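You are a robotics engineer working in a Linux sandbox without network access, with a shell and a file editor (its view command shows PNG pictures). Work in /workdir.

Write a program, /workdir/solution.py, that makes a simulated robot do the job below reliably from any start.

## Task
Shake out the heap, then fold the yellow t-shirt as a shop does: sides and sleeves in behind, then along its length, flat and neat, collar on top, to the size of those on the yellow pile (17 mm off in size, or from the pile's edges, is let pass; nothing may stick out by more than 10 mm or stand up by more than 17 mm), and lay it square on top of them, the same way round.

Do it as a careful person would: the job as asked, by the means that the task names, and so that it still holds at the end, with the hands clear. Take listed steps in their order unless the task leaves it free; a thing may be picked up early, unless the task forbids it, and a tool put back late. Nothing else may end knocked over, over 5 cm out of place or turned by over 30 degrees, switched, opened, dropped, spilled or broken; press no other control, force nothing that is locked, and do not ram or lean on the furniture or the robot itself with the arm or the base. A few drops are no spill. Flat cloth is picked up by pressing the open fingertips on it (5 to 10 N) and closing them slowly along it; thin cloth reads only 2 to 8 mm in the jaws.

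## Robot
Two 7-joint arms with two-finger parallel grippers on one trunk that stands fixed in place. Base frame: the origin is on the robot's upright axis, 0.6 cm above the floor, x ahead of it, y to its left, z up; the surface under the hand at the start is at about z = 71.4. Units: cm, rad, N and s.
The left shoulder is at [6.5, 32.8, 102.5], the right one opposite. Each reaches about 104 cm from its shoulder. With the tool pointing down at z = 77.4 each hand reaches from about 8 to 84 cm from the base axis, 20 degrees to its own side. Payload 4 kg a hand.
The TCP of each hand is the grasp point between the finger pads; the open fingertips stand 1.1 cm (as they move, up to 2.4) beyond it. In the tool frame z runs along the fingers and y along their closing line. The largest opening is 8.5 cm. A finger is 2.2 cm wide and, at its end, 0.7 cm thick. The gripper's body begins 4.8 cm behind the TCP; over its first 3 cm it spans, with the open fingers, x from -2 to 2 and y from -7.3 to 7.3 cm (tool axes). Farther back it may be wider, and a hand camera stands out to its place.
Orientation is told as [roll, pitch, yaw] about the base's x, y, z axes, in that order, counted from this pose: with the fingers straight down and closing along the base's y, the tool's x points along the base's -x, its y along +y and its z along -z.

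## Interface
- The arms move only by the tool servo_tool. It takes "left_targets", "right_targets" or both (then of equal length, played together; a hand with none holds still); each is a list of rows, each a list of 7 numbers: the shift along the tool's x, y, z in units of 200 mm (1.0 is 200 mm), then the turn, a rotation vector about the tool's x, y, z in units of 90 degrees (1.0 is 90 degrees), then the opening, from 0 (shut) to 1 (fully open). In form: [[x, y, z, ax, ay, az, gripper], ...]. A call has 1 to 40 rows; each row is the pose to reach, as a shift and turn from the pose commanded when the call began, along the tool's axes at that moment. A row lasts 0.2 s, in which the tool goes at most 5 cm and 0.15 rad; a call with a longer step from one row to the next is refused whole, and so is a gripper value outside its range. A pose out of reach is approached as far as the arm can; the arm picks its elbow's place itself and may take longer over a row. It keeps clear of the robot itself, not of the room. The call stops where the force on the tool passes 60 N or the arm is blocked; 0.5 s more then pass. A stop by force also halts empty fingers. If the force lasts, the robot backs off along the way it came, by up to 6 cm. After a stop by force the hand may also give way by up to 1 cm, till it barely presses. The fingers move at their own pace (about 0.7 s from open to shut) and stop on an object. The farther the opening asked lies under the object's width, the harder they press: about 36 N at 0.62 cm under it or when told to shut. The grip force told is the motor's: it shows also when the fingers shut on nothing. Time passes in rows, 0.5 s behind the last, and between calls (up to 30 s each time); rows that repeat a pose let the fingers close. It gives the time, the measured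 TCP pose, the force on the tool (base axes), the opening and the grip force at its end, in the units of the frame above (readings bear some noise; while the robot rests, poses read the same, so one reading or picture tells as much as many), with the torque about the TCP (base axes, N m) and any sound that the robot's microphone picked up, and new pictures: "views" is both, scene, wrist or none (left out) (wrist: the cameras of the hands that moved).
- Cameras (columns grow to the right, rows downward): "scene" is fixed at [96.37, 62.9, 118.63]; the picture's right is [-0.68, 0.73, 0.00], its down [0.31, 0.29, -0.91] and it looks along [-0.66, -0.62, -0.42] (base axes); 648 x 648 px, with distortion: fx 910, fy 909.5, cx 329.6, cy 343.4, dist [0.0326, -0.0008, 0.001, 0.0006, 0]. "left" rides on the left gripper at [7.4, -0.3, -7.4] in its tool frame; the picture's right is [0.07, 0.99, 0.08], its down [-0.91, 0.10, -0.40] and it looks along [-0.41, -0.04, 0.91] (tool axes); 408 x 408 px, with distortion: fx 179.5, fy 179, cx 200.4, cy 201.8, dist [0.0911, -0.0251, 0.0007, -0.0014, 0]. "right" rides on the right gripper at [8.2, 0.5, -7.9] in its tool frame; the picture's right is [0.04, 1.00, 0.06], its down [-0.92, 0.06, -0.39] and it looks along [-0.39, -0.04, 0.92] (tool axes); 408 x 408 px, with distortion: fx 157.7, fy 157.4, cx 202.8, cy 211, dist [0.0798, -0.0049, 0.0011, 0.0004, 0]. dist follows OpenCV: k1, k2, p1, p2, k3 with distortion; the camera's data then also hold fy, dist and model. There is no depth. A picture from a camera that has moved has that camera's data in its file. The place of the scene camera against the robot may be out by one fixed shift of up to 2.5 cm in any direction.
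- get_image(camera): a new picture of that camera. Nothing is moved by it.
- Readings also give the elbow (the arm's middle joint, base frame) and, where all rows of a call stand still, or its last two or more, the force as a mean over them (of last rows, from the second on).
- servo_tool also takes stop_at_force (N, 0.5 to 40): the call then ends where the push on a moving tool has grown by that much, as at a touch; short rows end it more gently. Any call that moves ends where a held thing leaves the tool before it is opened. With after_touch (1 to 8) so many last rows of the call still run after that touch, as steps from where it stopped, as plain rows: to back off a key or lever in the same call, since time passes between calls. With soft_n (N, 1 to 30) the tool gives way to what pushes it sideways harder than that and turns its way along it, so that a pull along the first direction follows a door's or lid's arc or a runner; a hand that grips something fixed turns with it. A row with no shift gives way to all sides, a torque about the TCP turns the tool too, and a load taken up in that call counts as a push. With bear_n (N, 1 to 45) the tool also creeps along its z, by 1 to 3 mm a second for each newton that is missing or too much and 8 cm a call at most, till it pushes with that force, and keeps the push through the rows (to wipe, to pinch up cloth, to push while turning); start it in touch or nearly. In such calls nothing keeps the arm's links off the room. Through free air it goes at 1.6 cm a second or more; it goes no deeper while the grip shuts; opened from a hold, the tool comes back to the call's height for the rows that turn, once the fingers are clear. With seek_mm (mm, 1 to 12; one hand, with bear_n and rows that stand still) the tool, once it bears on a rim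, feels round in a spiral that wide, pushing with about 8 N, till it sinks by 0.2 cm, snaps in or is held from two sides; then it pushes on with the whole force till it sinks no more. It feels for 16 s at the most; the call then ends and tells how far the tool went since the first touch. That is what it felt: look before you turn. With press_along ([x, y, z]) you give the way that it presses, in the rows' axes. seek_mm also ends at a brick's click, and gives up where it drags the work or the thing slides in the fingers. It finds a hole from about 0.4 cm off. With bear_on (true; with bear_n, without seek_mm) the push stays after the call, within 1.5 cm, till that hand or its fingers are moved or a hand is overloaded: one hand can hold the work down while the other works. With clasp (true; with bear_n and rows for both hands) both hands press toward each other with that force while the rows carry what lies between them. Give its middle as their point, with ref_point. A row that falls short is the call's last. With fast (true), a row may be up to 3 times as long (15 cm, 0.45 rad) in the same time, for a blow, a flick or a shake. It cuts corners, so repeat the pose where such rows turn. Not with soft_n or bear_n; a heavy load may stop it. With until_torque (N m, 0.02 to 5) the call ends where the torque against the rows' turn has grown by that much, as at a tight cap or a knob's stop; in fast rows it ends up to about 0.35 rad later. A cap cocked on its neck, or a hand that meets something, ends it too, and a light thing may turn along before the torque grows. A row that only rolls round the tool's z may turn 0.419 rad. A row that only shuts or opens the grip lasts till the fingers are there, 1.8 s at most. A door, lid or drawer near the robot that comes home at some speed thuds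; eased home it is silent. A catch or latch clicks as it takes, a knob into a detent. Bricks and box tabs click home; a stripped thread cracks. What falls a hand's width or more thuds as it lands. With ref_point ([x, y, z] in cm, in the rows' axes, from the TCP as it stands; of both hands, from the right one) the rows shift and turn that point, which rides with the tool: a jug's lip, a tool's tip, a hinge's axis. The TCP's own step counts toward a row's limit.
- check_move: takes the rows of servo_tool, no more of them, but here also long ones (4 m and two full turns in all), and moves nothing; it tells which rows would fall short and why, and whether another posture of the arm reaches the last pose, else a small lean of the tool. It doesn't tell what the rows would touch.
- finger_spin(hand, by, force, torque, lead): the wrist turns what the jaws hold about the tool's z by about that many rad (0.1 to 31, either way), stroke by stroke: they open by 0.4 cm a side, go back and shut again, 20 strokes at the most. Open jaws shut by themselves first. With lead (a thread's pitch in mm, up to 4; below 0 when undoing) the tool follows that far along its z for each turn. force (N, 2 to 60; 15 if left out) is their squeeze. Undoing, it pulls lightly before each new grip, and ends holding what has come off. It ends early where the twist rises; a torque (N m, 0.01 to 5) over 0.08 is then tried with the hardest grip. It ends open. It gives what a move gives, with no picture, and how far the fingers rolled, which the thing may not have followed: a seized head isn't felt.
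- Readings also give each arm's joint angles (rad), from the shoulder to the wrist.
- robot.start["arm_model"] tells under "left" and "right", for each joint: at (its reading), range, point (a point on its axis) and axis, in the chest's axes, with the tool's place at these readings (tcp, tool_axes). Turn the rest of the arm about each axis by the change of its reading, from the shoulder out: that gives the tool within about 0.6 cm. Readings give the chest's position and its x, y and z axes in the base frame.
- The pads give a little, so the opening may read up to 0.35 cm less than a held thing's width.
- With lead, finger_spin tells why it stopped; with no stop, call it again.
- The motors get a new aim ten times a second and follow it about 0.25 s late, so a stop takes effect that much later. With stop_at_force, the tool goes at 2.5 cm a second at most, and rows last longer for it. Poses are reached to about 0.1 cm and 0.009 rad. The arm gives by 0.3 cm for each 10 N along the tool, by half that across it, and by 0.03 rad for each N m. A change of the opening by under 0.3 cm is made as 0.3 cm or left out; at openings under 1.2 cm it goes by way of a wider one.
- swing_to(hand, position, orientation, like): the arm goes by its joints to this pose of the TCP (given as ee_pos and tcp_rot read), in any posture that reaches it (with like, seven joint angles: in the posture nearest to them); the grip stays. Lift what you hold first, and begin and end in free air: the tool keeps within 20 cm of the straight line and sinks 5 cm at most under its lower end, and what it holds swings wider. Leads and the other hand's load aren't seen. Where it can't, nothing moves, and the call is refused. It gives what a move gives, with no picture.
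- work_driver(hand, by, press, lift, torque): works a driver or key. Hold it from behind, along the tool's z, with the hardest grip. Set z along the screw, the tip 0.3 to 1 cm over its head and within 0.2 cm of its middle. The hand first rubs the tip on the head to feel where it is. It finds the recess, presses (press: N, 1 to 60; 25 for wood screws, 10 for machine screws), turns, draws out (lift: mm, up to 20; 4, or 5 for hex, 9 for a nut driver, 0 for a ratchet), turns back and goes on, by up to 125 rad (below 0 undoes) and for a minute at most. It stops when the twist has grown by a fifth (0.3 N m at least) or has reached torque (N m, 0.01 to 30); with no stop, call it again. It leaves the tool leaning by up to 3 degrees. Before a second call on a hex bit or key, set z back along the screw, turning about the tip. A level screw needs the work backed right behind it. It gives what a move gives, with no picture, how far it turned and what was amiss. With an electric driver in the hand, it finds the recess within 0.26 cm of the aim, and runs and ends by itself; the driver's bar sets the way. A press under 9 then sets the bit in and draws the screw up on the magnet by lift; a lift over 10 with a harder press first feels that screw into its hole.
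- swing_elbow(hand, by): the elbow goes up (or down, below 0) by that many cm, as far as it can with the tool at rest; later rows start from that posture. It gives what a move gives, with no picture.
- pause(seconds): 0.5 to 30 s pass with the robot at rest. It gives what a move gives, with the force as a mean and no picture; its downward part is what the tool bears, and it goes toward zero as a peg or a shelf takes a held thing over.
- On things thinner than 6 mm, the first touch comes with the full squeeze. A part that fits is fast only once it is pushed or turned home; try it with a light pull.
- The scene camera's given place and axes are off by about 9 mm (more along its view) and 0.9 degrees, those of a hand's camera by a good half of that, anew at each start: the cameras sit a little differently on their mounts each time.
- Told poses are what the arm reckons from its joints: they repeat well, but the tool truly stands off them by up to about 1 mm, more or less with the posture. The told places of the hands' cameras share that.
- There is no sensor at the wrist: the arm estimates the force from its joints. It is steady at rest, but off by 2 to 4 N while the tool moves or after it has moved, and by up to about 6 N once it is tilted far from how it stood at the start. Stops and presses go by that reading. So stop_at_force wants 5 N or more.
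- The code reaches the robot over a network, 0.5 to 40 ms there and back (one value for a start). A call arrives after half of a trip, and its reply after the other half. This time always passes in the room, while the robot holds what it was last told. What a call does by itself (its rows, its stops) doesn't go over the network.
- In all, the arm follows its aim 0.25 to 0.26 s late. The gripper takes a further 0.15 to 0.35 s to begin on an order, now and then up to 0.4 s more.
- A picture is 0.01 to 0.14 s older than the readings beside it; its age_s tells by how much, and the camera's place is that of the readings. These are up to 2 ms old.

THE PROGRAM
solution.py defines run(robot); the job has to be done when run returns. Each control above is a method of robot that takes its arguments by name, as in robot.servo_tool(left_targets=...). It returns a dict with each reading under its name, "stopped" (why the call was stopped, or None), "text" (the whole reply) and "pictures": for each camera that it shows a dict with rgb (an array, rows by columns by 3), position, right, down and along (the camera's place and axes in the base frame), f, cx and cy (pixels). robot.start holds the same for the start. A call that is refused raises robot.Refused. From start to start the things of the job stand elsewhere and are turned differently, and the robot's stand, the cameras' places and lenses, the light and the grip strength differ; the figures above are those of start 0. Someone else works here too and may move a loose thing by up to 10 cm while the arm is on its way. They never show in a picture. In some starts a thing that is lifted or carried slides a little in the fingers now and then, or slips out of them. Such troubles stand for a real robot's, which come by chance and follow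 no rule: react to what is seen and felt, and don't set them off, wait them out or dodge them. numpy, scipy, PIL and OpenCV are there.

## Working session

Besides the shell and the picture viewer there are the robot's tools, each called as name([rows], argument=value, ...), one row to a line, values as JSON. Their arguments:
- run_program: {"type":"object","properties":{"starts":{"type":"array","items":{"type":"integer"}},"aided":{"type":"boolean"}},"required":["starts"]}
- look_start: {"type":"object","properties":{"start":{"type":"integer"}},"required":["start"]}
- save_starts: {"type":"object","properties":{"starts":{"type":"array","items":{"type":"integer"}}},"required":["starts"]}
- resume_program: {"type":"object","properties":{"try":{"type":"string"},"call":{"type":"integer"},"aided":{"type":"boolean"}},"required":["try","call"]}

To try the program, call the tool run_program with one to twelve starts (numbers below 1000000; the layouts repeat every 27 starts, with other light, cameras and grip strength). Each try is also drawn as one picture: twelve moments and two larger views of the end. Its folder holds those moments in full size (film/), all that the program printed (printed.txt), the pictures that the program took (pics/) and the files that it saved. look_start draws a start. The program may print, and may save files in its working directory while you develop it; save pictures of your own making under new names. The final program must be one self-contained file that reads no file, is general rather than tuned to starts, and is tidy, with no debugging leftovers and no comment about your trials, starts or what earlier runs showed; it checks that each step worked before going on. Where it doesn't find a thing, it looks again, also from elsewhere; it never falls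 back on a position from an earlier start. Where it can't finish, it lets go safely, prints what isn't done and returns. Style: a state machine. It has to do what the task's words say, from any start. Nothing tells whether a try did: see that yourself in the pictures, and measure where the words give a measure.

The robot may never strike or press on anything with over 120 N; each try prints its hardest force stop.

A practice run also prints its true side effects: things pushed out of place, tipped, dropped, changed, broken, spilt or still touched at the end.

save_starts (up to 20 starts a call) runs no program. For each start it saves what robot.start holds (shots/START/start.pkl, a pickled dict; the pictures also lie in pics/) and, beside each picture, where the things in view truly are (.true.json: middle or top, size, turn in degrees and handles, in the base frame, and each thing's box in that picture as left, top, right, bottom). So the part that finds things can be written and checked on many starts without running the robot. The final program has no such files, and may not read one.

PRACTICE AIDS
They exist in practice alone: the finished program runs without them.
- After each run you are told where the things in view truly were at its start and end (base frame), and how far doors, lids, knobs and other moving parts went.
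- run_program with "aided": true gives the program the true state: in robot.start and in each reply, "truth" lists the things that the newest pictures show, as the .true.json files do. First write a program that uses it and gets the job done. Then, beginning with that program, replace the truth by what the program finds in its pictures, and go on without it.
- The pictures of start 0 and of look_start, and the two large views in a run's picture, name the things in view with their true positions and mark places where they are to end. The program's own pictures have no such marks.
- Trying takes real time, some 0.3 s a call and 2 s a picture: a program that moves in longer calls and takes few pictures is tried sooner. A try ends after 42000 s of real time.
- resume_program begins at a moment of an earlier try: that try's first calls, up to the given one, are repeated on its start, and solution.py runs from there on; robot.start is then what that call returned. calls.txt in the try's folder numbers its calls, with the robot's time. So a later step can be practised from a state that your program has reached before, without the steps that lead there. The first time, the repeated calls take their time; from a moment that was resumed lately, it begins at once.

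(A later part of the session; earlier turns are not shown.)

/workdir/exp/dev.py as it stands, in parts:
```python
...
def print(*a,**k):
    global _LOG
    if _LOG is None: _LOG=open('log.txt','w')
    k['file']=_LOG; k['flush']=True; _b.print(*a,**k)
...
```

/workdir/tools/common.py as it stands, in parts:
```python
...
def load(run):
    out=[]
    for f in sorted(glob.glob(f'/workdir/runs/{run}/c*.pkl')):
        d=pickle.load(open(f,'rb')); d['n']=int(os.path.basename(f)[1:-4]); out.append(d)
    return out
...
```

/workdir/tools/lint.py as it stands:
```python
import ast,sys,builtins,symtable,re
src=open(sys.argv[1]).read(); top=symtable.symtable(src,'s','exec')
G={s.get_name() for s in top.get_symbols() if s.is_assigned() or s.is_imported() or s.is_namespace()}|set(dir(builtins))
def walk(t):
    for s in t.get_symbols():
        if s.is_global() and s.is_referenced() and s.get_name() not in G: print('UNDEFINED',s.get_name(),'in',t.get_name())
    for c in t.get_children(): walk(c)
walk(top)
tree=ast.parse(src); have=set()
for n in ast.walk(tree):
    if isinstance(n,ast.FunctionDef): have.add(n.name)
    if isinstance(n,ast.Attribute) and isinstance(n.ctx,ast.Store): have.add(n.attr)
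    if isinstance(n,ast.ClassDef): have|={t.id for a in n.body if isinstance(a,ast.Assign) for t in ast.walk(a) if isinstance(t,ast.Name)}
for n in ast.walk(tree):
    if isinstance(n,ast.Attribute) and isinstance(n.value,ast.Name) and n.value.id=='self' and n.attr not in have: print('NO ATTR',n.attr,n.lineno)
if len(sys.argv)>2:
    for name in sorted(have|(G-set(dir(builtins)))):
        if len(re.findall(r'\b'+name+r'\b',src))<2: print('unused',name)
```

```bash
cd /workdir && cat src/b_vision.py
```

```text
# ---------------------------------------------------------------- seeing

class Eye:
    """What has been learnt about one hand's camera."""

    def __init__(self):
        self.mount = np.zeros(6)            # shift and turn from the told place, in its own axes
        self.table_tint = np.zeros(2)       # log(red / green), log(green / blue)
        self.cloth_tint = 0.85              # log(green / blue) of the cloth over the table's


class View:
    """A picture of a hand's camera, with the camera's place."""

    def __init__(self, picture, eye, tool_axes):
        self.rgb = np.asarray(picture["rgb"])
        self.eye = eye
        self.tool_axes = tool_axes
        self.told = (np.array(picture["position"], float),
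                     np.array([picture["right"], picture["down"], picture["along"]], float).T)
        self.matrix = np.array([[picture["f"], 0, picture["cx"]],
                                [0, picture.get("fy", picture["f"]), picture["cy"]], [0, 0, 1]], float)
        self.dist = np.array(picture.get("dist", np.zeros(5)), float)
        self.logs = np.log(cv2.GaussianBlur(self.rgb.astype(np.float32), (0, 0), 0.7) + 4)
        self.remount(eye.mount)

    def remount(self, mount):
        position, axes = self.told
        self.position = position + axes @ mount[:3]
        self.axes = axes @ cv2.Rodrigues(mount[3:])[0]

    def pixels(self, points):
        """Where points of the base frame show; far outside the picture if they don't."""
        local = (points - self.position.astype(points.dtype)) @ self.axes.astype(points.dtype)
        depth = np.maximum(local[..., 2], 0.1)
        x, y = local[..., 0] / depth, local[..., 1] / depth
        k1, k2, p1, p2, k3 = self.dist.tolist()
        r2 = np.minimum(x * x + y * y, 4.0)
        gain = 1 + r2 * (k1 + r2 * (k2 + r2 * k3))
        (fx, _, cx), (_, fy, cy) = self.matrix[:2].tolist()
        u = fx * (x * gain + 2 * p1 * x * y + p2 * (r2 + 2 * x * x)) + cx
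        v = fy * (y * gain + 2 * p2 * x * y + p1 * (r2 + 2 * y * y)) + cy
        return np.stack([np.where(r2 < 3.0, u, -1000), v], -1)

    def clear(self):
        """The part of the picture that the hand itself doesn't hide."""
        ray = self.tool_axes @ [-0.6, 0, 1]
        mask = np.zeros(self.rgb.shape[:2], np.float32)
        mask[2:int(self.pixels(self.position + ray)[1]), 2:-2] = 1
        return mask

    def tints(self):
        """How much redder and how much yellower than the table each pixel is."""
        red, green, blue = np.moveaxis(self.logs, -1, 0)
        redder, yellower = self.eye.table_tint.tolist()
        return red - green - redder, green - blue - yellower

    def yellowness(self):
        """About 1 on the cloth and 0 on the table."""
        redder, yellower = self.tints()
        share = (1 - np.exp(-yellower)) / float(1 - np.exp(-self.eye.cloth_tint))
        return np.where((redder < 0.7 * yellower) & (redder > -0.12), share, np.minimum(share, 0)).astype(np.float32)

    def redness(self):
        redder, yellower = self.tints()
        return ((redder > 0.5 * self.eye.cloth_tint) & (redder > 0.8 * yellower)).astype(np.float32)

    def bareness(self):
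        """1 where the picture is smooth and has the table's colour."""
        redder, yellower = (cv2.GaussianBlur(t, (0, 0), 1.5) for t in self.tints())
        rough = ndimage.gaussian_gradient_magnitude(self.logs[..., 2], 1.2)
        return ((np.abs(redder) < 0.07) & (np.abs(yellower) < 0.15) & (rough < 0.035)).astype(np.float32)


class Grid:
    """A map of a level rectangle seen from above; its rows run against the way `up`."""

    def __init__(self, centre, size, cell, up=0.0):
        self.cell = cell
        self.shape = (int(size[0] / cell), int(size[1] / cell))
        self.steps = -cell * np.array([across(heading(up)), heading(up)])
        self.corner = np.asarray(centre[:2]) - np.array(self.shape[::-1]) / 2 @ self.steps
        rows, cols = np.indices(self.shape)
        self.points = self.to_xy(np.stack([cols, rows], -1)).astype(np.float32)

    def to_xy(self, cells):
        return self.corner + np.asarray(cells, float) @ self.steps

    def to_cells(self, xy):
        return (np.asarray(xy) - self.corner) @ self.steps.T / self.cell ** 2

    def draw(self, view, z, *images):
        """Images of the view, laid on the level z."""
        uv = view.pixels(np.dstack([self.points, np.full(self.shape, z, np.float32)])).astype(np.float32)
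        return [cv2.remap(image, uv, None, cv2.INTER_LINEAR) for image in images]

    def read(self, image, xy):
        cells = self.to_cells(xy)
        return ndimage.map_coordinates(image, [np.atleast_1d(cells[..., 1]), np.atleast_1d(cells[..., 0])],
                                       order=1, mode="nearest")

    def fill(self, polygon):
        corners = np.round(16 * self.to_cells(polygon)).astype(np.int32)
        return cv2.fillPoly(np.zeros(self.shape, np.uint8), [corners], 1, shift=4) > 0

    def depth(self, mask):
        """How far inside the mask each cell lies; below 0 outside."""
        inside = cv2.distanceTransform(mask.astype(np.uint8), cv2.DIST_L2, 5)
        outside = cv2.distanceTransform((~mask).astype(np.uint8), cv2.DIST_L2, 5)
        return self.cell * np.clip(np.where(mask, inside - 0.5, 0.5 - outside), -1e4, 1e4)

    def grown(self, mask, by):
        return self.depth(mask) > -by

    def area(self, mask):
        return np.count_nonzero(mask) * self.cell ** 2

    def patches(self, mask, least):
        """The connected parts of the mask with at least that area, largest first."""
        _, labels, stats, _ = cv2.connectedComponentsWithStats(mask.astype(np.uint8), connectivity=4)
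        areas = stats[1:, cv2.CC_STAT_AREA] * self.cell ** 2
        return [labels == k + 1 for k in np.argsort(-areas) if areas[k] >= least]

    def middle(self, mask):
        return self.points[mask].mean(0, dtype=float)

    def outline(self, mask):
        contours = cv2.findContours(mask.astype(np.uint8), cv2.RETR_EXTERNAL, cv2.CHAIN_APPROX_NONE)[0]
        return self.to_xy(max(contours, key=len)[:, 0])

    def hull(self, mask):
        return self.to_xy(cv2.convexHull(cv2.findNonZero(mask.astype(np.uint8)))[:, 0])


class Frame:
    """A place and a bearing on the table; its coordinates are (ahead, to the left)."""

    def __init__(self, origin, angle):
        self.origin, self.angle = np.array(origin[:2], float), float(angle)
        self.ahead = heading(angle)
        self.left = across(self.ahead)

    def out(self, local):
        return self.origin + np.asarray(local, float) @ np.array([self.ahead, self.left])

    def into(self, xy):
        return (np.asarray(xy, float) - self.origin) @ np.array([self.ahead, self.left]).T

    @staticmethod
    def matching(local, xy):
        """The frame that brings the local points nearest to the seen ones."""
        a, b = local - local.mean(0), xy - xy.mean(0)
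        angle = np.arctan2((a[:, 0] * b[:, 1] - a[:, 1] * b[:, 0]).sum(), (a * b).sum())
        return Frame(xy.mean(0) - Frame((0, 0), angle).out(local.mean(0)), angle)


def rectangle(length, width):
    return np.array([[1, 1], [1, -1], [-1, -1], [-1, 1]]) * [length / 2, width / 2]


# The print's white spots (small hub, window, large hub) from a folded shirt's middle, collar ahead.
PRINT_SPOTS = np.array([[-6.1, -3.6], [-0.5, 2.35], [-5.0, 3.0]])


def find_prints(view, centre, span, z):
    """The white spots of each whole print that lies flat on the level z."""
    grid = Grid(centre, (span, span), max(0.15, span / 600))
    yellow, red, blue = grid.draw(view, z, view.yellowness(), view.redness(), view.rgb[..., 2].astype(np.float32))
    found = []
    for cloth in grid.patches(yellow > 0.5, 150):
        inner = grid.fill(grid.outline(cloth)) & ~cloth
        if grid.area(inner) < 25 or grid.area(inner & (red > 0.5)) < 3:
            continue
        white = inner & (blue > 0.4 * np.median(blue[cloth]) + 0.6 * np.percentile(blue[inner], 95))
        spots = np.array([grid.middle(s) for s in grid.patches(white, 0.3)[:3]])
        if len(spots) < 3:
            continue
        spots = spots[np.argsort(np.linalg.norm(np.roll(spots, 1, 0) - np.roll(spots, 2, 0), axis=1))]
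        if np.abs(Frame.matching(PRINT_SPOTS, spots).out(PRINT_SPOTS) - spots).max() < 0.8:
            found.append(spots)
    return found


def learn_colours(view, pile, z):
    """Takes the tints of table and cloth for the view's camera from the pile and its surroundings."""
    grid = Grid(pile.origin, (44, 44), 0.4)
    logs, clear = grid.draw(view, z, view.logs, view.clear())
    depth = grid.depth(grid.fill(pile.out(rectangle(21, 18))))
    tints = -np.diff(logs, axis=2)
    ring, top = (clear > 0.99) & (depth < -4) & (depth > -8), (clear > 0.99) & (depth > 1) & (depth < 3)
    if grid.area(ring) > 100 and grid.area(top) > 30:
        view.eye.table_tint = np.median(tints[ring], 0)
        view.eye.cloth_tint = float(np.median(tints[top][:, 1]) - view.eye.table_tint[1])


def calibrate(sightings, z):
    """Fits the cameras' mounts and the spots' place to (view, spots) pairs; gives spots and height."""
    eyes = list({id(view.eye): view.eye for view, _ in sightings}.values())
    seen = [view.pixels(np.c_[spots, [z] * 3]) for view, spots in sightings]
    spread = np.tile([0.4, 0.4, 0.8, 0.008, 0.008, 0.008], len(eyes))

    def misfit(x):
        points = np.c_[x[:6].reshape(3, 2), [x[6]] * 3]
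        errors = [x[7:] / spread, [(x[6] - z) / 2]]
        for (view, _), pixels in zip(sightings, seen):
            view.remount(x[7:].reshape(-1, 6)[eyes.index(view.eye)])
            errors.append((view.pixels(points) - pixels).ravel() / 0.3)
        return np.concatenate(errors)

    guess = np.r_[np.median([spots for _, spots in sightings], 0).ravel(), z, 0 * spread]
    fit = optimize.least_squares(misfit, guess, loss="soft_l1", max_nfev=80)
    if np.abs(fit.fun).max() > 8:
        return None
    for eye, mount in zip(eyes, fit.x[7:].reshape(-1, 6)):
        eye.mount = mount
    return fit.x[:6].reshape(3, 2), float(fit.x[6])


class Table:
    """The table's top round the shirt: where it is bare, and its near edge."""

    def __init__(self, views, heap, z):
        self.grid = grid = Grid(heap, (130, 130), 0.5)
        near = np.linalg.norm(grid.points - heap, axis=2)
        bare, cloth = np.zeros(grid.shape, bool), np.zeros(grid.shape, bool)
        for view in views:
            smooth, yellow = grid.draw(view, z, view.bareness() * view.clear(), view.yellowness())
            for patch in grid.patches(grid.grown(smooth > 0.5, -0.7), 500):
                if near[patch].min() < 20:
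                    bare |= grid.grown(patch, 1.2)
            for patch in grid.patches(yellow > 0.6, 80):
                if near[patch].min() < 5:
                    cloth |= grid.fill(grid.hull(patch))
        if grid.area(bare) < 1000:
            raise Trouble("the table round the shirt wasn't seen")
        hull = grid.hull(bare)
        self.top = grid.depth(grid.fill(hull))
        free = (bare | grid.grown(cloth, 3.5)) & (self.top > 0)
        self.free = ~np.any(grid.patches(~free, 8), 0)
        self.room = grid.depth(self.free)
        self.edge = self.near_edge(grid.outline(self.top > 0), grid.depth(bare), heap)

    def near_edge(self, rim, bare_depth, heap):
        """A frame on the edge that faces the robot, pointing across the table."""
        rim = rim[self.grid.read(bare_depth, rim) > -0.8]
        best = (0, None)
        for angle in angle_of(heap) + np.radians(np.arange(-60, 60, 1.0)):
            offsets = rim @ heading(angle)
            on = offsets < offsets.min() + 1.5
            best = max(best, (on.sum(), on), key=lambda b: b[0])
        points = rim[best[1]]
        ahead = np.linalg.svd(points - points.mean(0), full_matrices=False)[2][1]
        ahead *= np.sign(ahead @ (heap - points.mean(0)))
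        return Frame(heap - ((heap - points.mean(0)) @ ahead) * ahead, angle_of(ahead))


def find_heap(views, pile, z):
    """The middle of the largest yellow patch that lies on bare table and isn't the pile, or None."""
    grid = Grid((60, 0), (110, 190), 0.5)
    best = (0, None)
    for view in views:
        yellow, bare = grid.draw(view, z + 3, view.yellowness() * view.clear(), view.bareness())
        yellow[grid.fill(pile.out(rectangle(27, 23)))] = 0
        for patch in grid.patches(yellow > 0.7, 80):
            ring = grid.grown(patch, 6) & ~grid.grown(patch, 3)
            if bare[ring].mean() > 0.35:
                best = max(best, (grid.area(patch), grid.middle(patch)), key=lambda b: b[0])
    return best[1]
```

```bash
cd /workdir && cat src/m_bench.py exp/dev.py exp/e4.py mk.sh
```

```text
# ---------------------------------------------------------------- working at the table

PILE_HEIGHT = 3.7        # of the top shirt's print over the table, until both are measured
SIDE = {"left": 1.0, "right": -1.0}


class Bench(Motion):
    """The robot at its table: what it has found there, and its basic acts."""

    def __init__(self, robot):
        super().__init__(robot)
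        self.eye = {h: Eye() for h in HANDS}
        self.z = 71.8
        self.pile_z = self.z + PILE_HEIGHT
        self.pile = self.table = None
        self.centre = None

    # -- looking

    def picture(self, hand):
        return View(self.robot.get_image(camera=hand)["pictures"][hand], self.eye[hand], self.axes(hand))

    def parked(self, hand, busy):
        """Where a hand waits while the other works at the given place."""
        arm = self.arm[hand]
        bearing = SIDE[hand] * np.clip(SIDE[hand] * arm.bearing(busy) + 0.95, -0.2, 1.15)
        return pose(arm.shoulder[:2] + 42 * heading(bearing), self.z + 32, bearing, gap=self.at[hand][GAP])

    def travel(self, goals):
        """Takes empty hands to their goals, well over the things on the table."""
        safe = self.z + 16
        low = {h: self.raised(h, self.at[h], safe) for h in goals if self.at[h][Z] < safe - 1}
        over = {h: self.raised(h, p, max(p[Z], safe)) for h, p in goals.items()}
        stations = ([low] if low else []) + self.in_turn({**self.at, **low}, over)
        if not self.go(*stations, step=9):
            for h, p in over.items():
                if np.abs(self.at[h] - p)[:GAP].max() > 0.5:
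                    self.swing(h, p)

    def in_turn(self, start, goals):
        """Stations to the goals: both hands at once, or one after the other where that leaves more room."""
        def room(stations):
            least, now = 6.0, start
            for station in stations:
                goal = {**now, **station}
                for t in (0.25, 0.5, 0.75, 1.0):
                    least = min(least, self.clearance({h: now[h] + t * (goal[h] - now[h]) for h in HANDS}))
                now = goal
            return least

        singly = [{h: p} for h, p in goals.items()]
        return max([[goals], singly, singly[::-1]], key=room)

    def raised(self, hand, p, z):
        q = changed(p, z - p[Z])
        leant = self.arm[hand].leaning(q)
        return q if leant is None else leant

    def watch(self, hand, xy, z, distance, turn=0.0, aside=(0.0, 0.0), park=True):
        """A picture of a place from above, or None where the hand can't get there."""
        p = self.arm[hand].watching(np.r_[xy, z], distance, turn, aside)
        if p is None or p[Z] < self.z + 13:
            return None
        goals = {hand: p, other(hand): self.parked(other(hand), xy)} if park else {hand: p}
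        if self.clearance(goals) < 3:
            return None
        self.travel(goals)
        self.rest()
        return self.picture(hand)

    def nearer_hand(self, xy):
        return min(HANDS, key=lambda h: np.linalg.norm(self.arm[h].shoulder[:2] - xy))

    def look_round(self):
        """Finds the pile and the heap roughly."""
        for h in sorted(HANDS, key=lambda h: -SIDE[h] * self.at[h][Y]):
            self.swing(h, pose((42, 36 * SIDE[h]), self.z + 36, 0.0, gap=FULL_OPENING))
        views = []
        for hand, xy in (("left", (60, 20)), ("right", (60, -20)), ("right", (60, 10)), ("left", (60, -10)),
                         ("right", (48, -52)), ("left", (48, 52))):
            views.append(self.watch(hand, np.array(xy, float), self.z, 52))
            if views[-1] is None:
                views.pop()
                continue
            for spots in find_prints(views[-1], xy, 100, self.pile_z):
                self.pile = self.pile or Frame.matching(PRINT_SPOTS, spots)
            if self.pile and len(views) > 1:
                for view in views:
                    learn_colours(view, self.pile, self.pile_z)
                self.centre = find_heap(views, self.pile, self.z)
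                if self.centre is not None:
                    return
        raise Trouble("the heap and the pile weren't both found")

    def calibrate_cameras(self):
        """Looks at the pile's print from all sides, which fixes the cameras' mounts and the pile's place."""
        sightings = []
        for farther in (0, 5, -3):
            for hand in HANDS:
                for distance, turn, aside in ((30, 0, (0, 0)), (34, 1.2, (0, 0.3)), (42, 2.4, (0.1, -0.2)),
                                              (34, -1.2, (0, -0.3)), (29, -2.4, (0, 0))):
                    view = self.watch(hand, self.pile.origin, self.pile_z, distance + farther, turn, aside)
                    for spots in find_prints(view, self.pile.origin, 60, self.pile_z) if view else []:
                        self.pile = Frame.matching(PRINT_SPOTS, spots)
                        learn_colours(view, self.pile, self.pile_z)
                        sightings = [s for s in sightings if np.abs(s[1] - spots).max() < 4] + [(view, spots)]
            fit = calibrate(sightings, self.pile_z) if len(sightings) >= 6 else None
            if fit:
                self.pile, self.pile_z = Frame.matching(PRINT_SPOTS, fit[0]), fit[1]
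                self.z = self.pile_z - PILE_HEIGHT
                return
            sightings = sightings[-3:]
        raise Trouble("the pile couldn't be measured")

    def map_table(self):
        views = [self.watch(h, self.centre + 4 * unit(self.centre), self.z, 54) for h in HANDS[::-1]]
        views = [v for v in views if v]
        heap = find_heap(views, self.pile, self.z)
        if heap is None:
            raise Trouble("the heap wasn't found again")
        self.table = table = Table(views, heap, self.z)
        grid = table.grid
        reach = np.max([np.linalg.norm(grid.points - self.arm[h].shoulder[:2], axis=2) for h in HANDS], 0)
        merit = np.minimum(table.room, 23) - 0.1 * reach
        self.centre = grid.points.reshape(-1, 2)[np.argmax(merit)].astype(float)
        return heap

    def touch_table(self, heap):
        """Feels the table's height beside the heap."""
        grid = self.table.grid
        room = np.minimum(self.table.room, np.linalg.norm(grid.points - heap, axis=2) - 13)
        merit = np.minimum(room, 9) - 0.05 * np.linalg.norm(grid.points - 0.7 * self.centre, axis=2)
        xy = grid.points.reshape(-1, 2)[np.argmax(merit)].astype(float)
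        hand = self.nearer_hand(xy)
        p = self.raised(hand, pose(xy, 0, self.arm[hand].bearing(xy), gap=1.5), self.z + 1.0)
        self.travel({hand: p, other(hand): self.parked(other(hand), xy)})
        self.go({hand: changed(p, 2)}, {hand: p, "step": 0.7})
        self.play({hand: [p] * 10}, bear_n=9)
        felt = self.measured(hand)[Z] - self.tip_lift(p)
        print("felt", felt, self.z, self.force(hand))
        if abs(felt - self.z) < 0.9:
            self.z = felt
        self.go({hand: changed(p, 6)})

    # -- handling cloth

    @staticmethod
    def tip_lift(p):
        """How high a pose lies over a surface when its fingertips just touch it."""
        lean = np.linalg.norm(p[LEAN_X:GAP])
        drawn_in = 5.69 - np.sqrt(5.715 ** 2 - (p[GAP] / 2 - 0.55) ** 2)
        return FINGER_HALF_WIDTH * np.sin(lean) - drawn_in * np.cos(lean)

    def pinch_poses(self, hand, xy, closing, gap=4.0, strict=1.0, z=None):
        """(cost, pose) of the ways to set both fingertips down round xy, closing about along `closing`."""
        arm, found = self.arm[hand], []
        bearing = arm.bearing(xy)
        for off in np.radians([0, 15, -15, 30, -30, 45, -45, 60, -60, 75, -75, 90]):
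            for side in (1, -1):
                turn = wrap(angle_of(closing) + side * np.pi / 2 + off - bearing)
                way = heading(bearing + turn) * np.sign(np.cos(turn))
                for lean in np.arange(0.0, 0.91, 0.1) if abs(turn) < 2.5 else []:
                    p = pose(xy, self.z if z is None else z, bearing + turn, lean * way, gap)
                    p[Z] += self.tip_lift(p)
                    if arm.reaches(p) and arm.reaches(changed(p, 3)):
                        found.append((strict * off ** 2 + lean ** 2 + 0.04 * turn ** 2, p))
                        break
        return sorted(found, key=lambda f: f[0])

    def pinch_pair(self, ways):
        """The cheapest poses, one of each hand's ways, that keep the arms apart: (cost, poses) or None."""
        pairs = sorted(((a + b, {"left": p, "right": q}) for a, p in ways["left"][:8] for b, q in ways["right"][:8]),
                       key=lambda f: f[0])
        return next((pair for pair in pairs if self.clearance(pair[1]) > 2), None)

    def pinch(self, poses, press=7):
        """Presses the open fingertips on the cloth and shuts them along it; tells whether all hold cloth."""
        self.travel(poses)
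        self.go({h: changed(p, 3) for h, p in poses.items()},
                {"step": 1.0, **{h: changed(p, 1.0) for h, p in poses.items()}})
        self.play({h: [changed(p, 0.8)] * 4 for h, p in poses.items()}, bear_n=press)
        paths = {}
        for h in poses:
            down = self.at[h]
            steps = [changed(down, gap=down[GAP] * share) for share in (0.7, 0.4, 0.0)]
            paths[h] = [changed(p, self.tip_lift(p) - self.tip_lift(down)) for p in steps]
        self.play(paths)
        return self.holds(*poses)

    def holds(self, *hands):
        return all(self.opening(h) > 0.06 for h in hands)

    def let_go(self, *hands, gap=4.5):
        self.play({h: [changed(self.at[h], gap=gap)] for h in hands})

    def carrying(self, hand, xy, z, yaw=None):
        """A pose in reach that holds cloth at that place."""
        arm = self.arm[hand]
        bearing = arm.bearing(xy)
        turn = 0.0 if yaw is None else np.clip(yaw - bearing, -2.5, 2.5)
        p = arm.leaning(pose(xy, z, bearing + turn), 1.6)
        if p is None:
            raise Trouble("a place is out of reach")
        return p

    def shake(self, *hands, by=9.0, times=2):
        self.play({h: [changed(self.at[h], dz) for dz in (-by, 0) * times + (0,)] for h in hands}, fast=True)

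import time as _time, pickle as _pickle
np.set_printoptions(precision=2, suppress=True, linewidth=160)
import builtins as _b, traceback as _tb
_LOG=None
def print(*a,**k):
    global _LOG
    if _LOG is None: _LOG=open('log.txt','w')
    k['file']=_LOG; k['flush']=True; _b.print(*a,**k)
class Spy:
    """development wrapper: logs calls and keeps pictures"""
    def __init__(s, robot):
        s._r=robot; s.start=robot.start; s.Refused=robot.Refused; s.n=0; s.t0=_time.time(); s.last=robot.start; s.truth=None
        if 'arm_model' not in s.start:
            s.start=dict(s.start); s.start['arm_model']=_pickle.load(open('/workdir/shots/0/start.pkl','rb'))['arm_model'] if ARM_MODEL is None else ARM_MODEL
        if 'left_ee_pos' not in s.start:
            o=s.pause(seconds=.5); s.start={**s.start,**o}
        s._truth(s.start)
    def _truth(s,o):
        for t in o.get('truth') or []:
            if t['name']=='yellow t-shirt': s.truth=t; return t
    def __getattr__(s,name):
        f=getattr(s._r,name)
        def call(**kw):
            try: o=f(**kw)
            except s.Refused as e:
                print(f'   #{s.n}+ {name} REFUSED {e}',flush=True); raise
            s.n+=1
            extra={k:v for k,v in kw.items() if not k.endswith('targets') and k not in('like','orientation','position')}
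            n=[k[0]+str(len(v)) for k,v in kw.items() if k.endswith('targets')]
            line=f"   #{s.n} {name} {' '.join(n)} {extra or ''} t={o.get('time','')} real={_time.time()-s.t0:.0f}"
            if 'left_ee_pos' in o:
                s.last=o
                for h in HANDS:
                    if h+'_targets' in kw or kw.get('hand')==h or name=='pause':
                        line+=f" | {h[0]} {o[h+'_ee_pos']} F{o[h+'_contact_force']} o={o[h+'_opening']}"
            odd=[l for l in o['text'].split('\n') if not l.startswith(('time','left_','right_','chest','taken')) and 'joints allow' not in l]
            print(line,*[l[:230] for l in odd],flush=True)
            if o.get('pictures'):
                t=s._truth(o)
                if t: print('      truth',t['own_corners'],'neck',t['neck'],'open',t['lies_open'],'top',t['top_z'],{k:v for k,v in t.items() if k not in('name','centre','corners','top_z','own_corners','lies_open','neck','box')} or '')
                _pickle.dump({'pictures':o['pictures'],'truth':o.get('truth'),'state':{k:v for k,v in s.last.items() if k not in('pictures','truth')}},open(f'c{s.n:03d}.pkl','wb'))
            return o
        return call
ARM_MODEL={'left': {'at': [1.97728, -0.61715, 1.34408, 1.65108, 0.60092, 1.63363, 2.50315], 'range': [[-3.05433, 3.05433], [-2.19911, 2.19911], [-3.05433, 3.05433], [0.03491, 2.53073], [-3.05433, 3.05433], [-2.04204, 2.04204], [-3.05433, 3.05433]], 'point': [[6.0, 33.0, -12.84], [6.49, 32.79, 0.0], [11.89, 43.72, 17.16], [16.37, 54.49, 34.68], [32.75, 41.69, 36.37], [41.23, 35.38, 37.06], [41.24, 35.35, 20.31]], 'axis': [[0.0, 0.0, -1.0], [0.9185, -0.3954, 0.0], [0.2288, 0.5315, 0.8156], [0.5207, 0.641, -0.5638], [0.8015, -0.5945, 0.0643], [0.5957, 0.8032, 0.0004], [0.0014, -0.0005, -1.0]], 'slides':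 [False, False, False, False, False, False, False], 'tcp': [41.26, 35.35, 6.11], 'tool_axes': [[-1.0, -0.0002, -0.0014], [-0.0002, 1.0, -0.0005], [0.0014, -0.0005, -1.0]]}, 'right': {'at': [0.11502, 0.59044, -0.5681, 1.24791, 0.30927, 1.38719, 2.48081], 'range': [[-3.05433, 3.05433], [-2.19911, 2.19911], [-3.05433, 3.05433], [0.03491, 2.53073], [-3.05433, 3.05433], [-2.04204, 2.04204], [-3.05433, 3.05433]], 'point': [[6.0, -33.0, -12.84], [6.06, -33.53, 0.0], [17.77, -32.82, 17.48], [29.06, -30.98, 35.14], [44.9, -17.9, 31.55], [53.12, -11.5, 29.63], [53.12, -11.47, 12.88]], 'axis': [[0.0, 0.0, 1.0], [-0.1148, 0.9934, 0.0], [-0.5531, -0.0639, -0.8307], [-0.5407, 0.7861, 0.2995], [-0.7766, -0.6033, 0.1815], [-0.6135, 0.7897, 0.0002], [-0.0008, -0.0009, 1.0]], 'slides': [False, False, False, False, False, False, False], 'tcp': [53.13, -11.46, -1.32], 'tool_axes': [[-1.0, 0.0004, -0.0008], [0.0004, 1.0, 0.0009], [0.0008, 0.0009, -1.0]]}}

def cloth(b,v,G):
    y,=G.draw(v,b.z+.6,v.yellowness()*v.clear())
    side=np.concatenate([b.pile.out(rectangle(24.5,20.5))]*2); zz=np.r_[[b.z]*4,[b.pile_z]*4]
    sh=v.position[:2]+(side-v.position[:2])*((v.position[2]-b.z-.6)/(v.position[2]-zz))[:,None]
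    y[G.fill(cv2.convexHull(sh.astype('f4'))[:,0])]=0
    p=G.patches(y>.55,30)[0]
    return G.outline(p)
def look(b,h=None,xy=None,park=True,d=48):
    xy=b.centre if xy is None else xy
    v=b.watch(h or b.nearer_hand(xy),xy,b.z,d,park=park,aside=(-.1,0))
    return cloth(b,v,Grid(b.centre,(80,80),.25))
def inset(ol,i,d=1.6):
    near=ol[np.linalg.norm(ol-ol[i],axis=1)<5]; u=unit(near.mean(0)-ol[i]); return ol[i]+d*u,u
def tail(b,h):
    E=b.table.edge; c=E.into(b.centre); s=SIDE[h]
    P=lambda u,z,v=c[0]-2: b.carrying(h,E.out((v,c[1]+s*u)),b.z+z)
    b.go({h:b.raised(h,b.at[h],b.z+22)},{h:P(-12,58)},step=9)
    b.shake(h)
    b.go({h:P(-14,50)},{h:P(23,17)},step=6)
def run(robot):
    rb=Spy(robot); b=Bench(rb)
    b.look_round(); b.calibrate_cameras(); heap=b.map_table(); b.touch_table(heap)
    E=b.table.edge; c=E.into(b.centre)
    print('centre',b.centre,c,'z',b.z,'pile',b.pile.origin,np.degrees(b.pile.angle),b.pile_z)
    _pickle.dump(dict(z=b.z,pile_z=b.pile_z,pile=vars(b.pile),centre=b.centre,eye={h:vars(e) for h,e in b.eye.items()},edge=vars(E),heap=heap,top=b.table.top,room=b.table.room),open('survey.pkl','wb'))
    ol=look(b); h=b.nearer_hand(heap)
    xy,u=inset(ol,np.argmax(np.linalg.norm(ol-ol.mean(0),axis=1)))
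    print('PINCH',b.pinch({h:b.pinch_poses(h,xy,u,strict=.3)[0][1]}))
    for it in range(2):
        tail(b,h); o=other(h)
        ol=look(b,o,E.out((c[0]-2,c[1]+SIDE[o]*8)),park=False,d=38)
        i=np.argmax(np.linalg.norm(ol-b.at[h][:2],axis=1)*(SIDE[o]*(ol-b.at[h][:2])@E.left>0)); xy,u=inset(ol,i)
        print('TAIL',ol[i],np.linalg.norm(np.array(rb.truth['own_corners'])[:,:2]-ol[i],axis=1))
        w=[p for _,p in b.pinch_poses(o,xy,u,strict=.3) if b.clearance({o:p})>2]
        print('PINCH',b.pinch({o:w[0]}))
        if it==0:
            b.let_go(h); b.go({h:b.parked(h,b.centre),o:b.raised(o,b.at[o],b.z+20)},step=9); h=o
    for it in range(4):
        d=b.at['left'][:3]-b.at['right'][:3]; w=np.linalg.norm(d); turn=wrap(angle_of(E.left)-angle_of(d)); yaw={h:b.at[h][YAW]+turn for h in HANDS}
        mid=(b.at['left'][:2]+b.at['right'][:2])/2
        S=lambda v,z,w:{h:b.carrying(h,E.out((v,c[1]+SIDE[h]*w/2)),b.z+z,yaw[h]) for h in HANDS}
        st=[{h:b.raised(h,b.at[h],b.z+20) for h in HANDS}]
        for t in(.33,.66):
            st.append({h:b.carrying(h,mid+t*(E.out((6,c[1]))-mid)+SIDE[h]*(w/2-1)*heading(angle_of(d)+t*turn),b.z+20+28*t,b.at[h][YAW]+t*turn) for h in HANDS})
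        w-=2
        b.go(*st,S(6,48,w),step=8)
        b.shake(*HANDS)
        T=lambda:(b.force('right')-b.force('left'))@E.left/2
        t0=T(); log=[(round(w,1),round(t0,1))]
        while w<52 and b.holds(*HANDS):
            w+=2; b.go(S(6,48,w)); log.append((round(w,1),round(T(),1),b.opening('left'),b.opening('right')))
            if T()>5: break
        print('STRETCH',' '.join(str(tuple(map(float,l))) for l in log))
        w-=2
        b.go(S(6,48,w)); b.shake(*HANDS)
        end=33 if w>44 else 42
        b.go(S(-6,44,w),S(-3,12,w),S(end-4,6,w),S(end,1.5,w),step=4.6,views='scene')
        b.let_go(*HANDS)
        ol=look(b); print('LAID',it,rb.truth)
        if it==3: break
        C=np.array(rb.truth['own_corners'])[:,:2]; D=np.linalg.norm(C[:,None]-ol,axis=2); I=D.argmin(1); print('exposed',D.min(1))
        best=None
        for (i,j),pref in (((2,3),0 if it%2 else .5),((0,1),.3),((1,2),1.5),((0,3),1.5),((0,2),4),((1,3),4)):
            for a,e in((i,j),(j,i)):
                pts={'left':inset(ol,I[a]),'right':inset(ol,I[e])}
                tn=abs(wrap(angle_of(E.left)-angle_of(pts['left'][0]-pts['right'][0])))
                if tn>2.1: continue
                pr=b.pinch_pair({h:b.pinch_poses(h,*pts[h],strict=.5) for h in HANDS})
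                if pr is None: continue
                cost=pref+.5*pr[0]+sum(max(0,x-1) for x in D.min(1)[[a,e]])
                if best is None or cost<best[0]: best=(cost,pr[1],(a,e))
        print('PAIR',best)
        print('PINCH',b.pinch(best[1]))
#!/bin/bash
cd /workdir; cat src/[a-y]_*.py exp/dev.py exp/$1.py > solution.py; python3 tools/lint.py solution.py; date
```

```bash
cd /workdir && cat tools/mock.py tools/common.py; cat tools/layouts.json | head -c 3000
```

```text
"""Kinematic stand-in for the robot with a flat drawn scene; only for finding slips in the code."""
import pickle,json,sys,os,runpy,numpy as np,cv2,time
from scipy.spatial.transform import Rotation as Rot
def hd(a): return np.array([np.cos(a),np.sin(a)])
def tf(o,a,P): return np.array(o[:2])+np.array(P,float)@np.array([hd(a),hd(a+np.pi/2)])
def rect(l,w): return np.array([[1,1],[1,-1],[-1,-1],[-1,1]])*[l/2,w/2]
HALF=[(0,0),(0,15),(25,15),(22.5,19),(32,23),(38,9),(40,5),(38.5,0)]
TEE=np.array(HALF+[(x,-y) for x,y in HALF[-2:0:-1]])-[20,0]
class Mock:
    class Refused(Exception): pass
    def __init__(s,start,S):
        s.S=S; s.start=d=pickle.load(open(f'/workdir/shots/{start}/start.pkl','rb'))
        L=json.load(open('/workdir/tools/layouts.json'))[str(start%27)]; s.L=L; s.z=L['z']
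        s.p={h:np.array(d[h+'_ee_pos']) for h in('left','right')}; s.R={h:Rot.from_euler('xyz',d[h+'_tcp_rot']).as_matrix()*[-1,1,-1] for h in s.p}; s.g={h:1. for h in s.p}
        s.t=0; s.arm={h:S['Arm'](d['arm_model'][h],np.array(d['chest position'])) for h in s.p}
        s.cloth=[tf(L['heap'],0,[hd(a)*(9+2*np.sin(3*a)) for a in np.arange(0,6.2,.3)])]; s.corners=s.cloth[0][:4]; s.face=None; s.on_release=None; s.rays={}; s.warn=[]
    def flat(s,o,a,face=False):
        s.cloth=[tf(o,a,TEE)]; s.corners=s.cloth[0][[1,-1,-4,4]]; s.face=(tf(o,a,[9,0]),a) if face else None
    def reply(s,**k):
        o=dict(stopped=None,text='',time=round(s.t,1),pictures={})
        d=s.p['left']-s.p['right']; T=max(0,np.linalg.norm(d)-40)*2*(s.g['left']+s.g['right']<.02)
        for h in s.p:
            o[h+'_ee_pos']=s.p[h].round(2).tolist(); o[h+'_tcp_rot']=Rot.from_matrix(s.R[h]*[-1,1,-1]).as_euler('xyz').round(3).tolist()
            o[h+'_contact_force']=((1 if h=='right' else -1)*T*d/np.linalg.norm(d)).round(1).tolist(); o[h+'_opening']=round(max(.3,s.g[h]*8.5),2); o[h+'_grasp_force']=0; o[h+'_joint angles']=[0]*7
        return o
    def aspose(s,h):
        m=object.__new__(s.S['Motion']); m.reading=s.reply(); m.arm=s.arm; return m,m.measured(h)
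    def servo_tool(s,**k):
        R={h:np.array(k[h+'_targets']) for h in s.p if h+'_targets' in k}; n={len(r) for r in R.values()}; assert len(n)==1 and 1<=min(n)<=40
        json.dumps(k); f=3 if k.get('fast') else 1; p0=dict(s.p); R0=dict(s.R)
        for i in range(min(n)):
            for h,r in R.items():
                p=p0[h]+R0[h]@r[i,:3]*20; Q=R0[h]@Rot.from_rotvec(r[i,3:6]*np.pi/2).as_matrix()
                if np.linalg.norm(p-s.p[h])>5*f or Rot.from_matrix(Q.T@s.R[h]).magnitude()>.15*f or not 0<=r[i,6]<=1: s.p=p0; s.R=R0; s.warn.append('REFUSED step'); raise s.Refused('step too long')
                if s.g[h]<.01 and r[i,6]>.1 and s.on_release: s.on_release(s,h)
                s.p[h],s.R[h],s.g[h]=p,Q,r[i,6]
            P={h:s.aspose(h)[1] for h in s.p}; m=s.aspose('left')[0]; m.at=P
            for h in R:
                q=s.arm[h].joints(P[h]); W=np.linalg.norm(s.p[h]-31*s.R[h][:,2]-s.arm[h].shoulder)
                if (q is None and not 25<W<73.3) or (q is not None and (np.abs(q)>s.arm[h].limits+.02).any()): s.warn.append(f'reach {h} t={s.t:.1f} {P[h].round(2)} {W:.1f} {q}')
                if P[h][2]<s.z-1: s.warn.append(f'low {h} {P[h]}')
            if m.clearance(P)<0: s.warn.append(f'clash t={s.t:.1f} {m.clearance(P):.1f}')
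            s.t+=.2
        if 'bear_n' in k:
            for h in R:
                P=s.aspose(h)[1]; dz=P[2]-s.S['Bench'].tip_lift(P)-s.z
                if dz<3: s.p[h]=s.p[h]-s.R[h][:,2]*dz/s.R[h][2,2]
        s.t+=.5; return s.reply()
    def swing_to(s,hand,position,orientation,like=None):
        s.p[hand]=np.array(position); s.R[hand]=Rot.from_euler('xyz',orientation).as_matrix()*[-1,1,-1]; s.t+=5; return s.reply()
    def pause(s,seconds): s.t+=seconds; return s.reply()
    def get_image(s,camera):
        h=camera; p=dict(s.start['pictures'][h]); R0=Rot.from_euler('xyz',s.start[h+'_tcp_rot']).as_matrix()*[-1,1,-1]; M=s.R[h]@R0.T
        p['position']=s.p[h]+M@(p['position']-s.start[h+'_ee_pos'])
        for a in('right','down','along'): p[a]=M@p[a]
        K=np.array([[p['f'],0,p['cx']],[0,p['fy'],p['cy']],[0,0,1]])
        if h not in s.rays: s.rays[h]=cv2.undistortPoints(np.indices((408,408))[::-1].reshape(2,-1).T[:,None].astype('f8').copy(),K,p['dist']).reshape(408,408,2)
        r=s.rays[h][...,:1]*p['right']+s.rays[h][...,1:]*p['down']+p['along']; L=s.L
        im=np.zeros((408,408,3),'f4')+(150,110,90)
        def layer(z,shapes):
            T=np.zeros((1100,1600,4),'u1')
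            for P,c in shapes: cv2.fillPoly(T,[np.round(((np.array(P)+[0,110])*7)[:,::-1]*8).astype('i4')],(*c,255),shift=3)
            X=p['position']+r*((z-p['position'][2])/np.minimum(r[...,2:],-1e-3))
            o=cv2.remap(cv2.blur(T,(3,3)),((X[...,1]+110)*7).astype('f4'),(X[...,0]*7).astype('f4'),cv2.INTER_LINEAR).astype('f4')
            im[:]=im*(1-o[...,3:]/255)+o[...,:3]
        C=lambda c,r:[np.array(c)+r*hd(a) for a in np.arange(0,6.28,.2)]
        def prt(o,a): return [(tf(o,a,P),c) for P,c in((rect(3.5,4.3)+(-.5,2.35),(190,50,40)),(rect(2.8,6.5)+(-3.7,-2),(190,50,40)),(C((-5,3),2.8),(50,45,40)),(C((-6.1,-3.6),1.9),(50,45,40)),(C((-5,3),1.3),(200,200,195)),(C((-6.1,-3.6),.75),(200,200,195)),(rect(2.1,2.7)+(-.5,2.35),(190,200,210)))]
        Y=(175,140,55); E=L['edge']
        layer(s.z,[(tf(E,E[2],rect(70,124)+(35,0)),(125,125,125)),(tf(L['tray'],E[2],rect(28.4,27.4)),(110,70,55)),(tf(L['tray'],E[2],rect(16,26)+(36,-24)),(220,190,180))])
        layer(s.z+.5,[(P,Y) for P in s.cloth]+(prt(*s.face) if s.face else []))
        pl=L['pile']; layer(s.z+3.7,[(tf(pl,pl[2],rect(21.4,18)),Y)]+prt(pl,pl[2]))
        p['rgb']=np.clip(im+np.random.randn(408,408,3),0,255).astype('u1')
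        c3=np.c_[s.corners,[s.z]*4].round(1).tolist()
        return dict(stopped=None,text='taken',pictures={h:p},truth=[dict(name='yellow t-shirt',own_corners=c3,neck=c3[0],lies_open=0,top_z=0,centre=c3[0])])
if __name__=='__main__':
    os.makedirs('/tmp/mock',exist_ok=True); os.chdir('/tmp/mock')
    for st in map(int,sys.argv[1:]):
        os.system('rm -f /tmp/mock/*')
        S=runpy.run_path('/workdir/solution.py'); m=Mock(st,S); t0=time.time()
        def rel(s,h):
            if s.g['left']+s.g['right']<.02:
                a=s.L['edge'][2]; s.flat((s.p['left']+s.p['right'])[:2]/2-19*hd(a),a+np.pi)
        m.on_release=rel
        S['run'](m); print(st,'t=%.0f cpu=%.0f'%(m.t,time.time()-t0),len(m.warn),*m.warn[::max(1,len(m.warn)//4)][:5],sep='\n   ' if m.warn else ' ')
import pickle,glob,sys,os,numpy as np,cv2,time
np.set_printoptions(precision=2,suppress=True,linewidth=170)
for f in sorted(glob.glob('/workdir/src/[a-y]_*.py')): exec(compile(open(f).read(),f,'exec'))
def load(run):
    out=[]
    for f in sorted(glob.glob(f'/workdir/runs/{run}/c*.pkl')):
        d=pickle.load(open(f,'rb')); d['n']=int(os.path.basename(f)[1:-4]); out.append(d)
    return out
def sheet(ims,cols,name='a'):
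    ims=list(ims); H=max(i.shape[0] for i in ims); W=max(i.shape[1] for i in ims)
    M=np.zeros((-(-len(ims)//cols)*H,cols*W,3),np.uint8)
    for k,i in enumerate(ims): M[k//cols*H:k//cols*H+i.shape[0],k%cols*W:k%cols*W+i.shape[1]]=i
    cv2.imwrite(f'/workdir/view/{name}.png',M[...,::-1])
def label(im,t,y=14,s=.45):
    im=np.ascontiguousarray(im); cv2.putText(im,str(t),(3,y),0,s,(0,0,0),3); cv2.putText(im,str(t),(3,y),0,s,(255,255,255),1); return im
{"2": {"z": 72.8, "heap": [54.2, 41.7], "tray": [43.5, 76.7], "pile": [71.8, 5.3, 0.4014257279586958], "edge": [39.010957469179544, 30.6799120257633, 0.2792526803190927]}, "3": {"z": 72.6, "heap": [62.3, 23.3], "tray": [59.4, 63.2], "pile": [61.0, -15.4, 0.5410520681182421], "edge": [43.15304265914454, 19.909858198841356, 0.017453292519943295]}, "4": {"z": 72.7, "heap": [63.8, 26.1], "tray": [53.1, 69.0], "pile": [61.5, -5.5, 0.6108652381980153], "edge": [40.687851699248455, 24.45857462361414, 0.10471975511965978]}, "6": {"z": 71.4, "heap": [63.0, 19.2], "tray": [51.9, 66.8], "pile": [68.2, -18.0, -0.08726646259971647], "edge": [42.62513983847047, 21.501247600137233, 0.17453292519943295]}, "7": {"z": 72.4, "heap": [66.0, 29.2], "tray": [50.3, 66.9], "pile": [65.1, -18.8, 0.12217304763960307], "edge": [40.23598020661258, 21.770015448725154, 0.15707963267948966]}, "8": {"z": 71.2, "heap": [59.7, 27.9], "tray": [55.3, 67.8], "pile": [66.6, -4.4, -0.3141592653589793], "edge": [42.88785169924845, 23.258574623614138, 0.10471975511965978]}, "9": {"z": 71.7, "heap": [64.7, 12.3], "tray": [58.8, 53.5], "pile": [57.9, -26.3, -0.24434609527920614], "edge": [35.98099949011049, 13.284415760433589, -0.13962634015954636]}, "10": {"z": 71.3, "heap": [65.6, 29.6], "tray": [48.3, 71.5], "pile": [65.6, -11.0, 0.3490658503988659], "edge": [39.025139838470466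, 26.201247600137236, 0.17453292519943295]}, "11": {"z": 72.3, "heap": [59.0, 11.1], "tray": [58.0, 54.4], "pile": [67.0, -21.1, -0.06981317007977318], "edge": [44.04093951658037, 10.318885785177429, 0.06981317007977318]}, "12": {"z": 72.1, "heap": [58.4, 43.4], "tray": [47.6, 75.7], "pile": [73.0, 2.8, -0.33161255787892263], "edge": [39.911693492688954, 30.105154424544452, 0.20943951023931956]}, "13": {"z": 72.1, "heap": [63.0, 27.7], "tray": [53.9, 72.3], "pile": [66.5, -6.1, 0.5410520681182421], "edge": [37.65304265914454, 29.00985819884135, 0.017453292519943295]}, "17": {"z": 72.7, "heap": [59.0, 24.7], "tray": [55.8, 68.7], "pile": [70.1, -13.3, 0.22689280275926285], "edge": [38.052135705538156, 26.003240017708997, -0.017453292519943295]}, "19": {"z": 72.2, "heap": [68.6, 20.6], "tray": [67.7, 54.8], "pile": [62.7, -18.7, -0.15707963267948966], "edge": [44.8809994901105, 14.584415760433586, -0.13962634015954636]}, "20": {"z": 72.1, "heap": [56.5, 42.8], "tray": [42.8, 77.1], "pile": [70.1, 4.8, -0.13962634015954636], "edge": [36.70761416409377, 31.264611544937793, 0.24434609527920614]}, "21": {"z": 71.6, "heap": [64.5, 31.1], "tray": [47.6, 74.2], "pile": [73.3, 3.5, -0.2617993877991494], "edge": [39.911693492688954, 28.605154424544452, 0.20943951023931956]}, "22": {"z": 71.4, "heap": [54.9, 18.4], "tray": [54.3, 59.1], "pile": [57.9, -18.8, 0.10471975511965978], "edge": [37.3, 16.1, 0.0]}, "24": {"z": 72.8, "heap": [69.2, 16.9], "tray": [68.5, 54.9], "pile": [61.9, -22.1, 0.3665191429188092], "edge": [44.98261621315273, 15.088787260093, -0.15707963267948966]}, "25": {"z": 71.6, "heap": [67.1, 14.6], "tray":
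```

```bash
cd /workdir && python3 - <<'E'
import json,numpy as np
L=json.load(open('tools/layouts.json'))
def add(k,z,edge,pile,heap):
    a=np.radians(edge[2]); u=np.array([np.cos(a),np.sin(a)]); v=np.array([-u[1],u[0]])
    L[str(k)]=dict(z=z,heap=heap,tray=(np.array(edge[:2])+17*u+43*v).tolist(),pile=[pile[0],pile[1],np.radians(pile[2])],edge=[edge[0],edge[1],a])
add(0,71.3,(45.3,19.2,-5.5),(71.9,-29.6,-1),[66.7,17.1])
add(5,72.5,(48,-6.4,-37.7),(43.8,-45.8,-5),[70.7,-23.9])
json.dump(L,open('tools/layouts.json','w'))
E
./mk.sh e4; timeout 550 python3 tools/mock.py 0 3 5 8 12 22
```

```text
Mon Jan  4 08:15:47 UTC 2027Traceback (most recent call last):
  File "/workdir/tools/mock.py", line 84, in <module>
    S['run'](m); print(st,'t=%.0f cpu=%.0f'%(m.t,time.time()-t0),len(m.warn),*m.warn[::max(1,len(m.warn)//4)][:5],sep='\n   ' if m.warn else ' ')
    ~~~~~~~~^^^
  File "/workdir/solution.py", line 824, in run
    t0=T(); log=[(round(w,1),round(t0,1))]
  File "/workdir/solution.py", line 823, in <lambda>
    T=lambda:(b.force('right')-b.force('left'))@E.left/2
             ~~~~~~~~~~~~~~~~~~~~~~~~~~~~~~~~~~^~~~~~~
ValueError: matmul: Input operand 1 has a mismatch in its core dimension 0, with gufunc signature (n?,k),(k,m?)->(n?,m?) (size 2 is different from 3)
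```

View /workdir/start0/pics/000_scene.png

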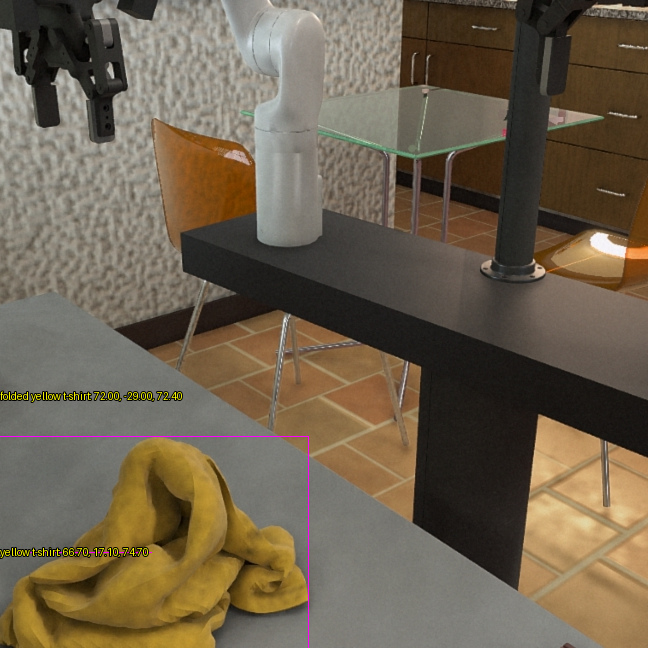

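```bash
cd /workdir && sed -i "s/T=lambda:(b.force('right')-b.force('left'))@E.left\/2/T=lambda:(b.force('right')-b.force('left'))[:2]@E.left\/2/" exp/e4.py && sed -i 's/^def run(robot):/def main(robot):/' exp/e4.py && cat >> exp/dev.py <<'E'
def run(robot):
    try: main(robot)
    except Exception as e:
        print(_tb.format_exc()); _b.print('EXC',repr(e)[:150])
        if hasattr(robot,'warn'): raise
E
./mk.sh e4; timeout 550 python3 tools/mock.py 0 3 5 8 12 22
```

```text
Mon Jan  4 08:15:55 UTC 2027
0 t=175 cpu=2 0
3 t=177 cpu=2 0
5 t=185 cpu=2 0
8 t=173 cpu=2 0
12 t=172 cpu=2 0
22
   t=187 cpu=2
   12
   clash t=137.2 -0.7
   clash t=137.8 -5.3
   clash t=165.8 -0.7
   clash t=166.4 -5.3
```

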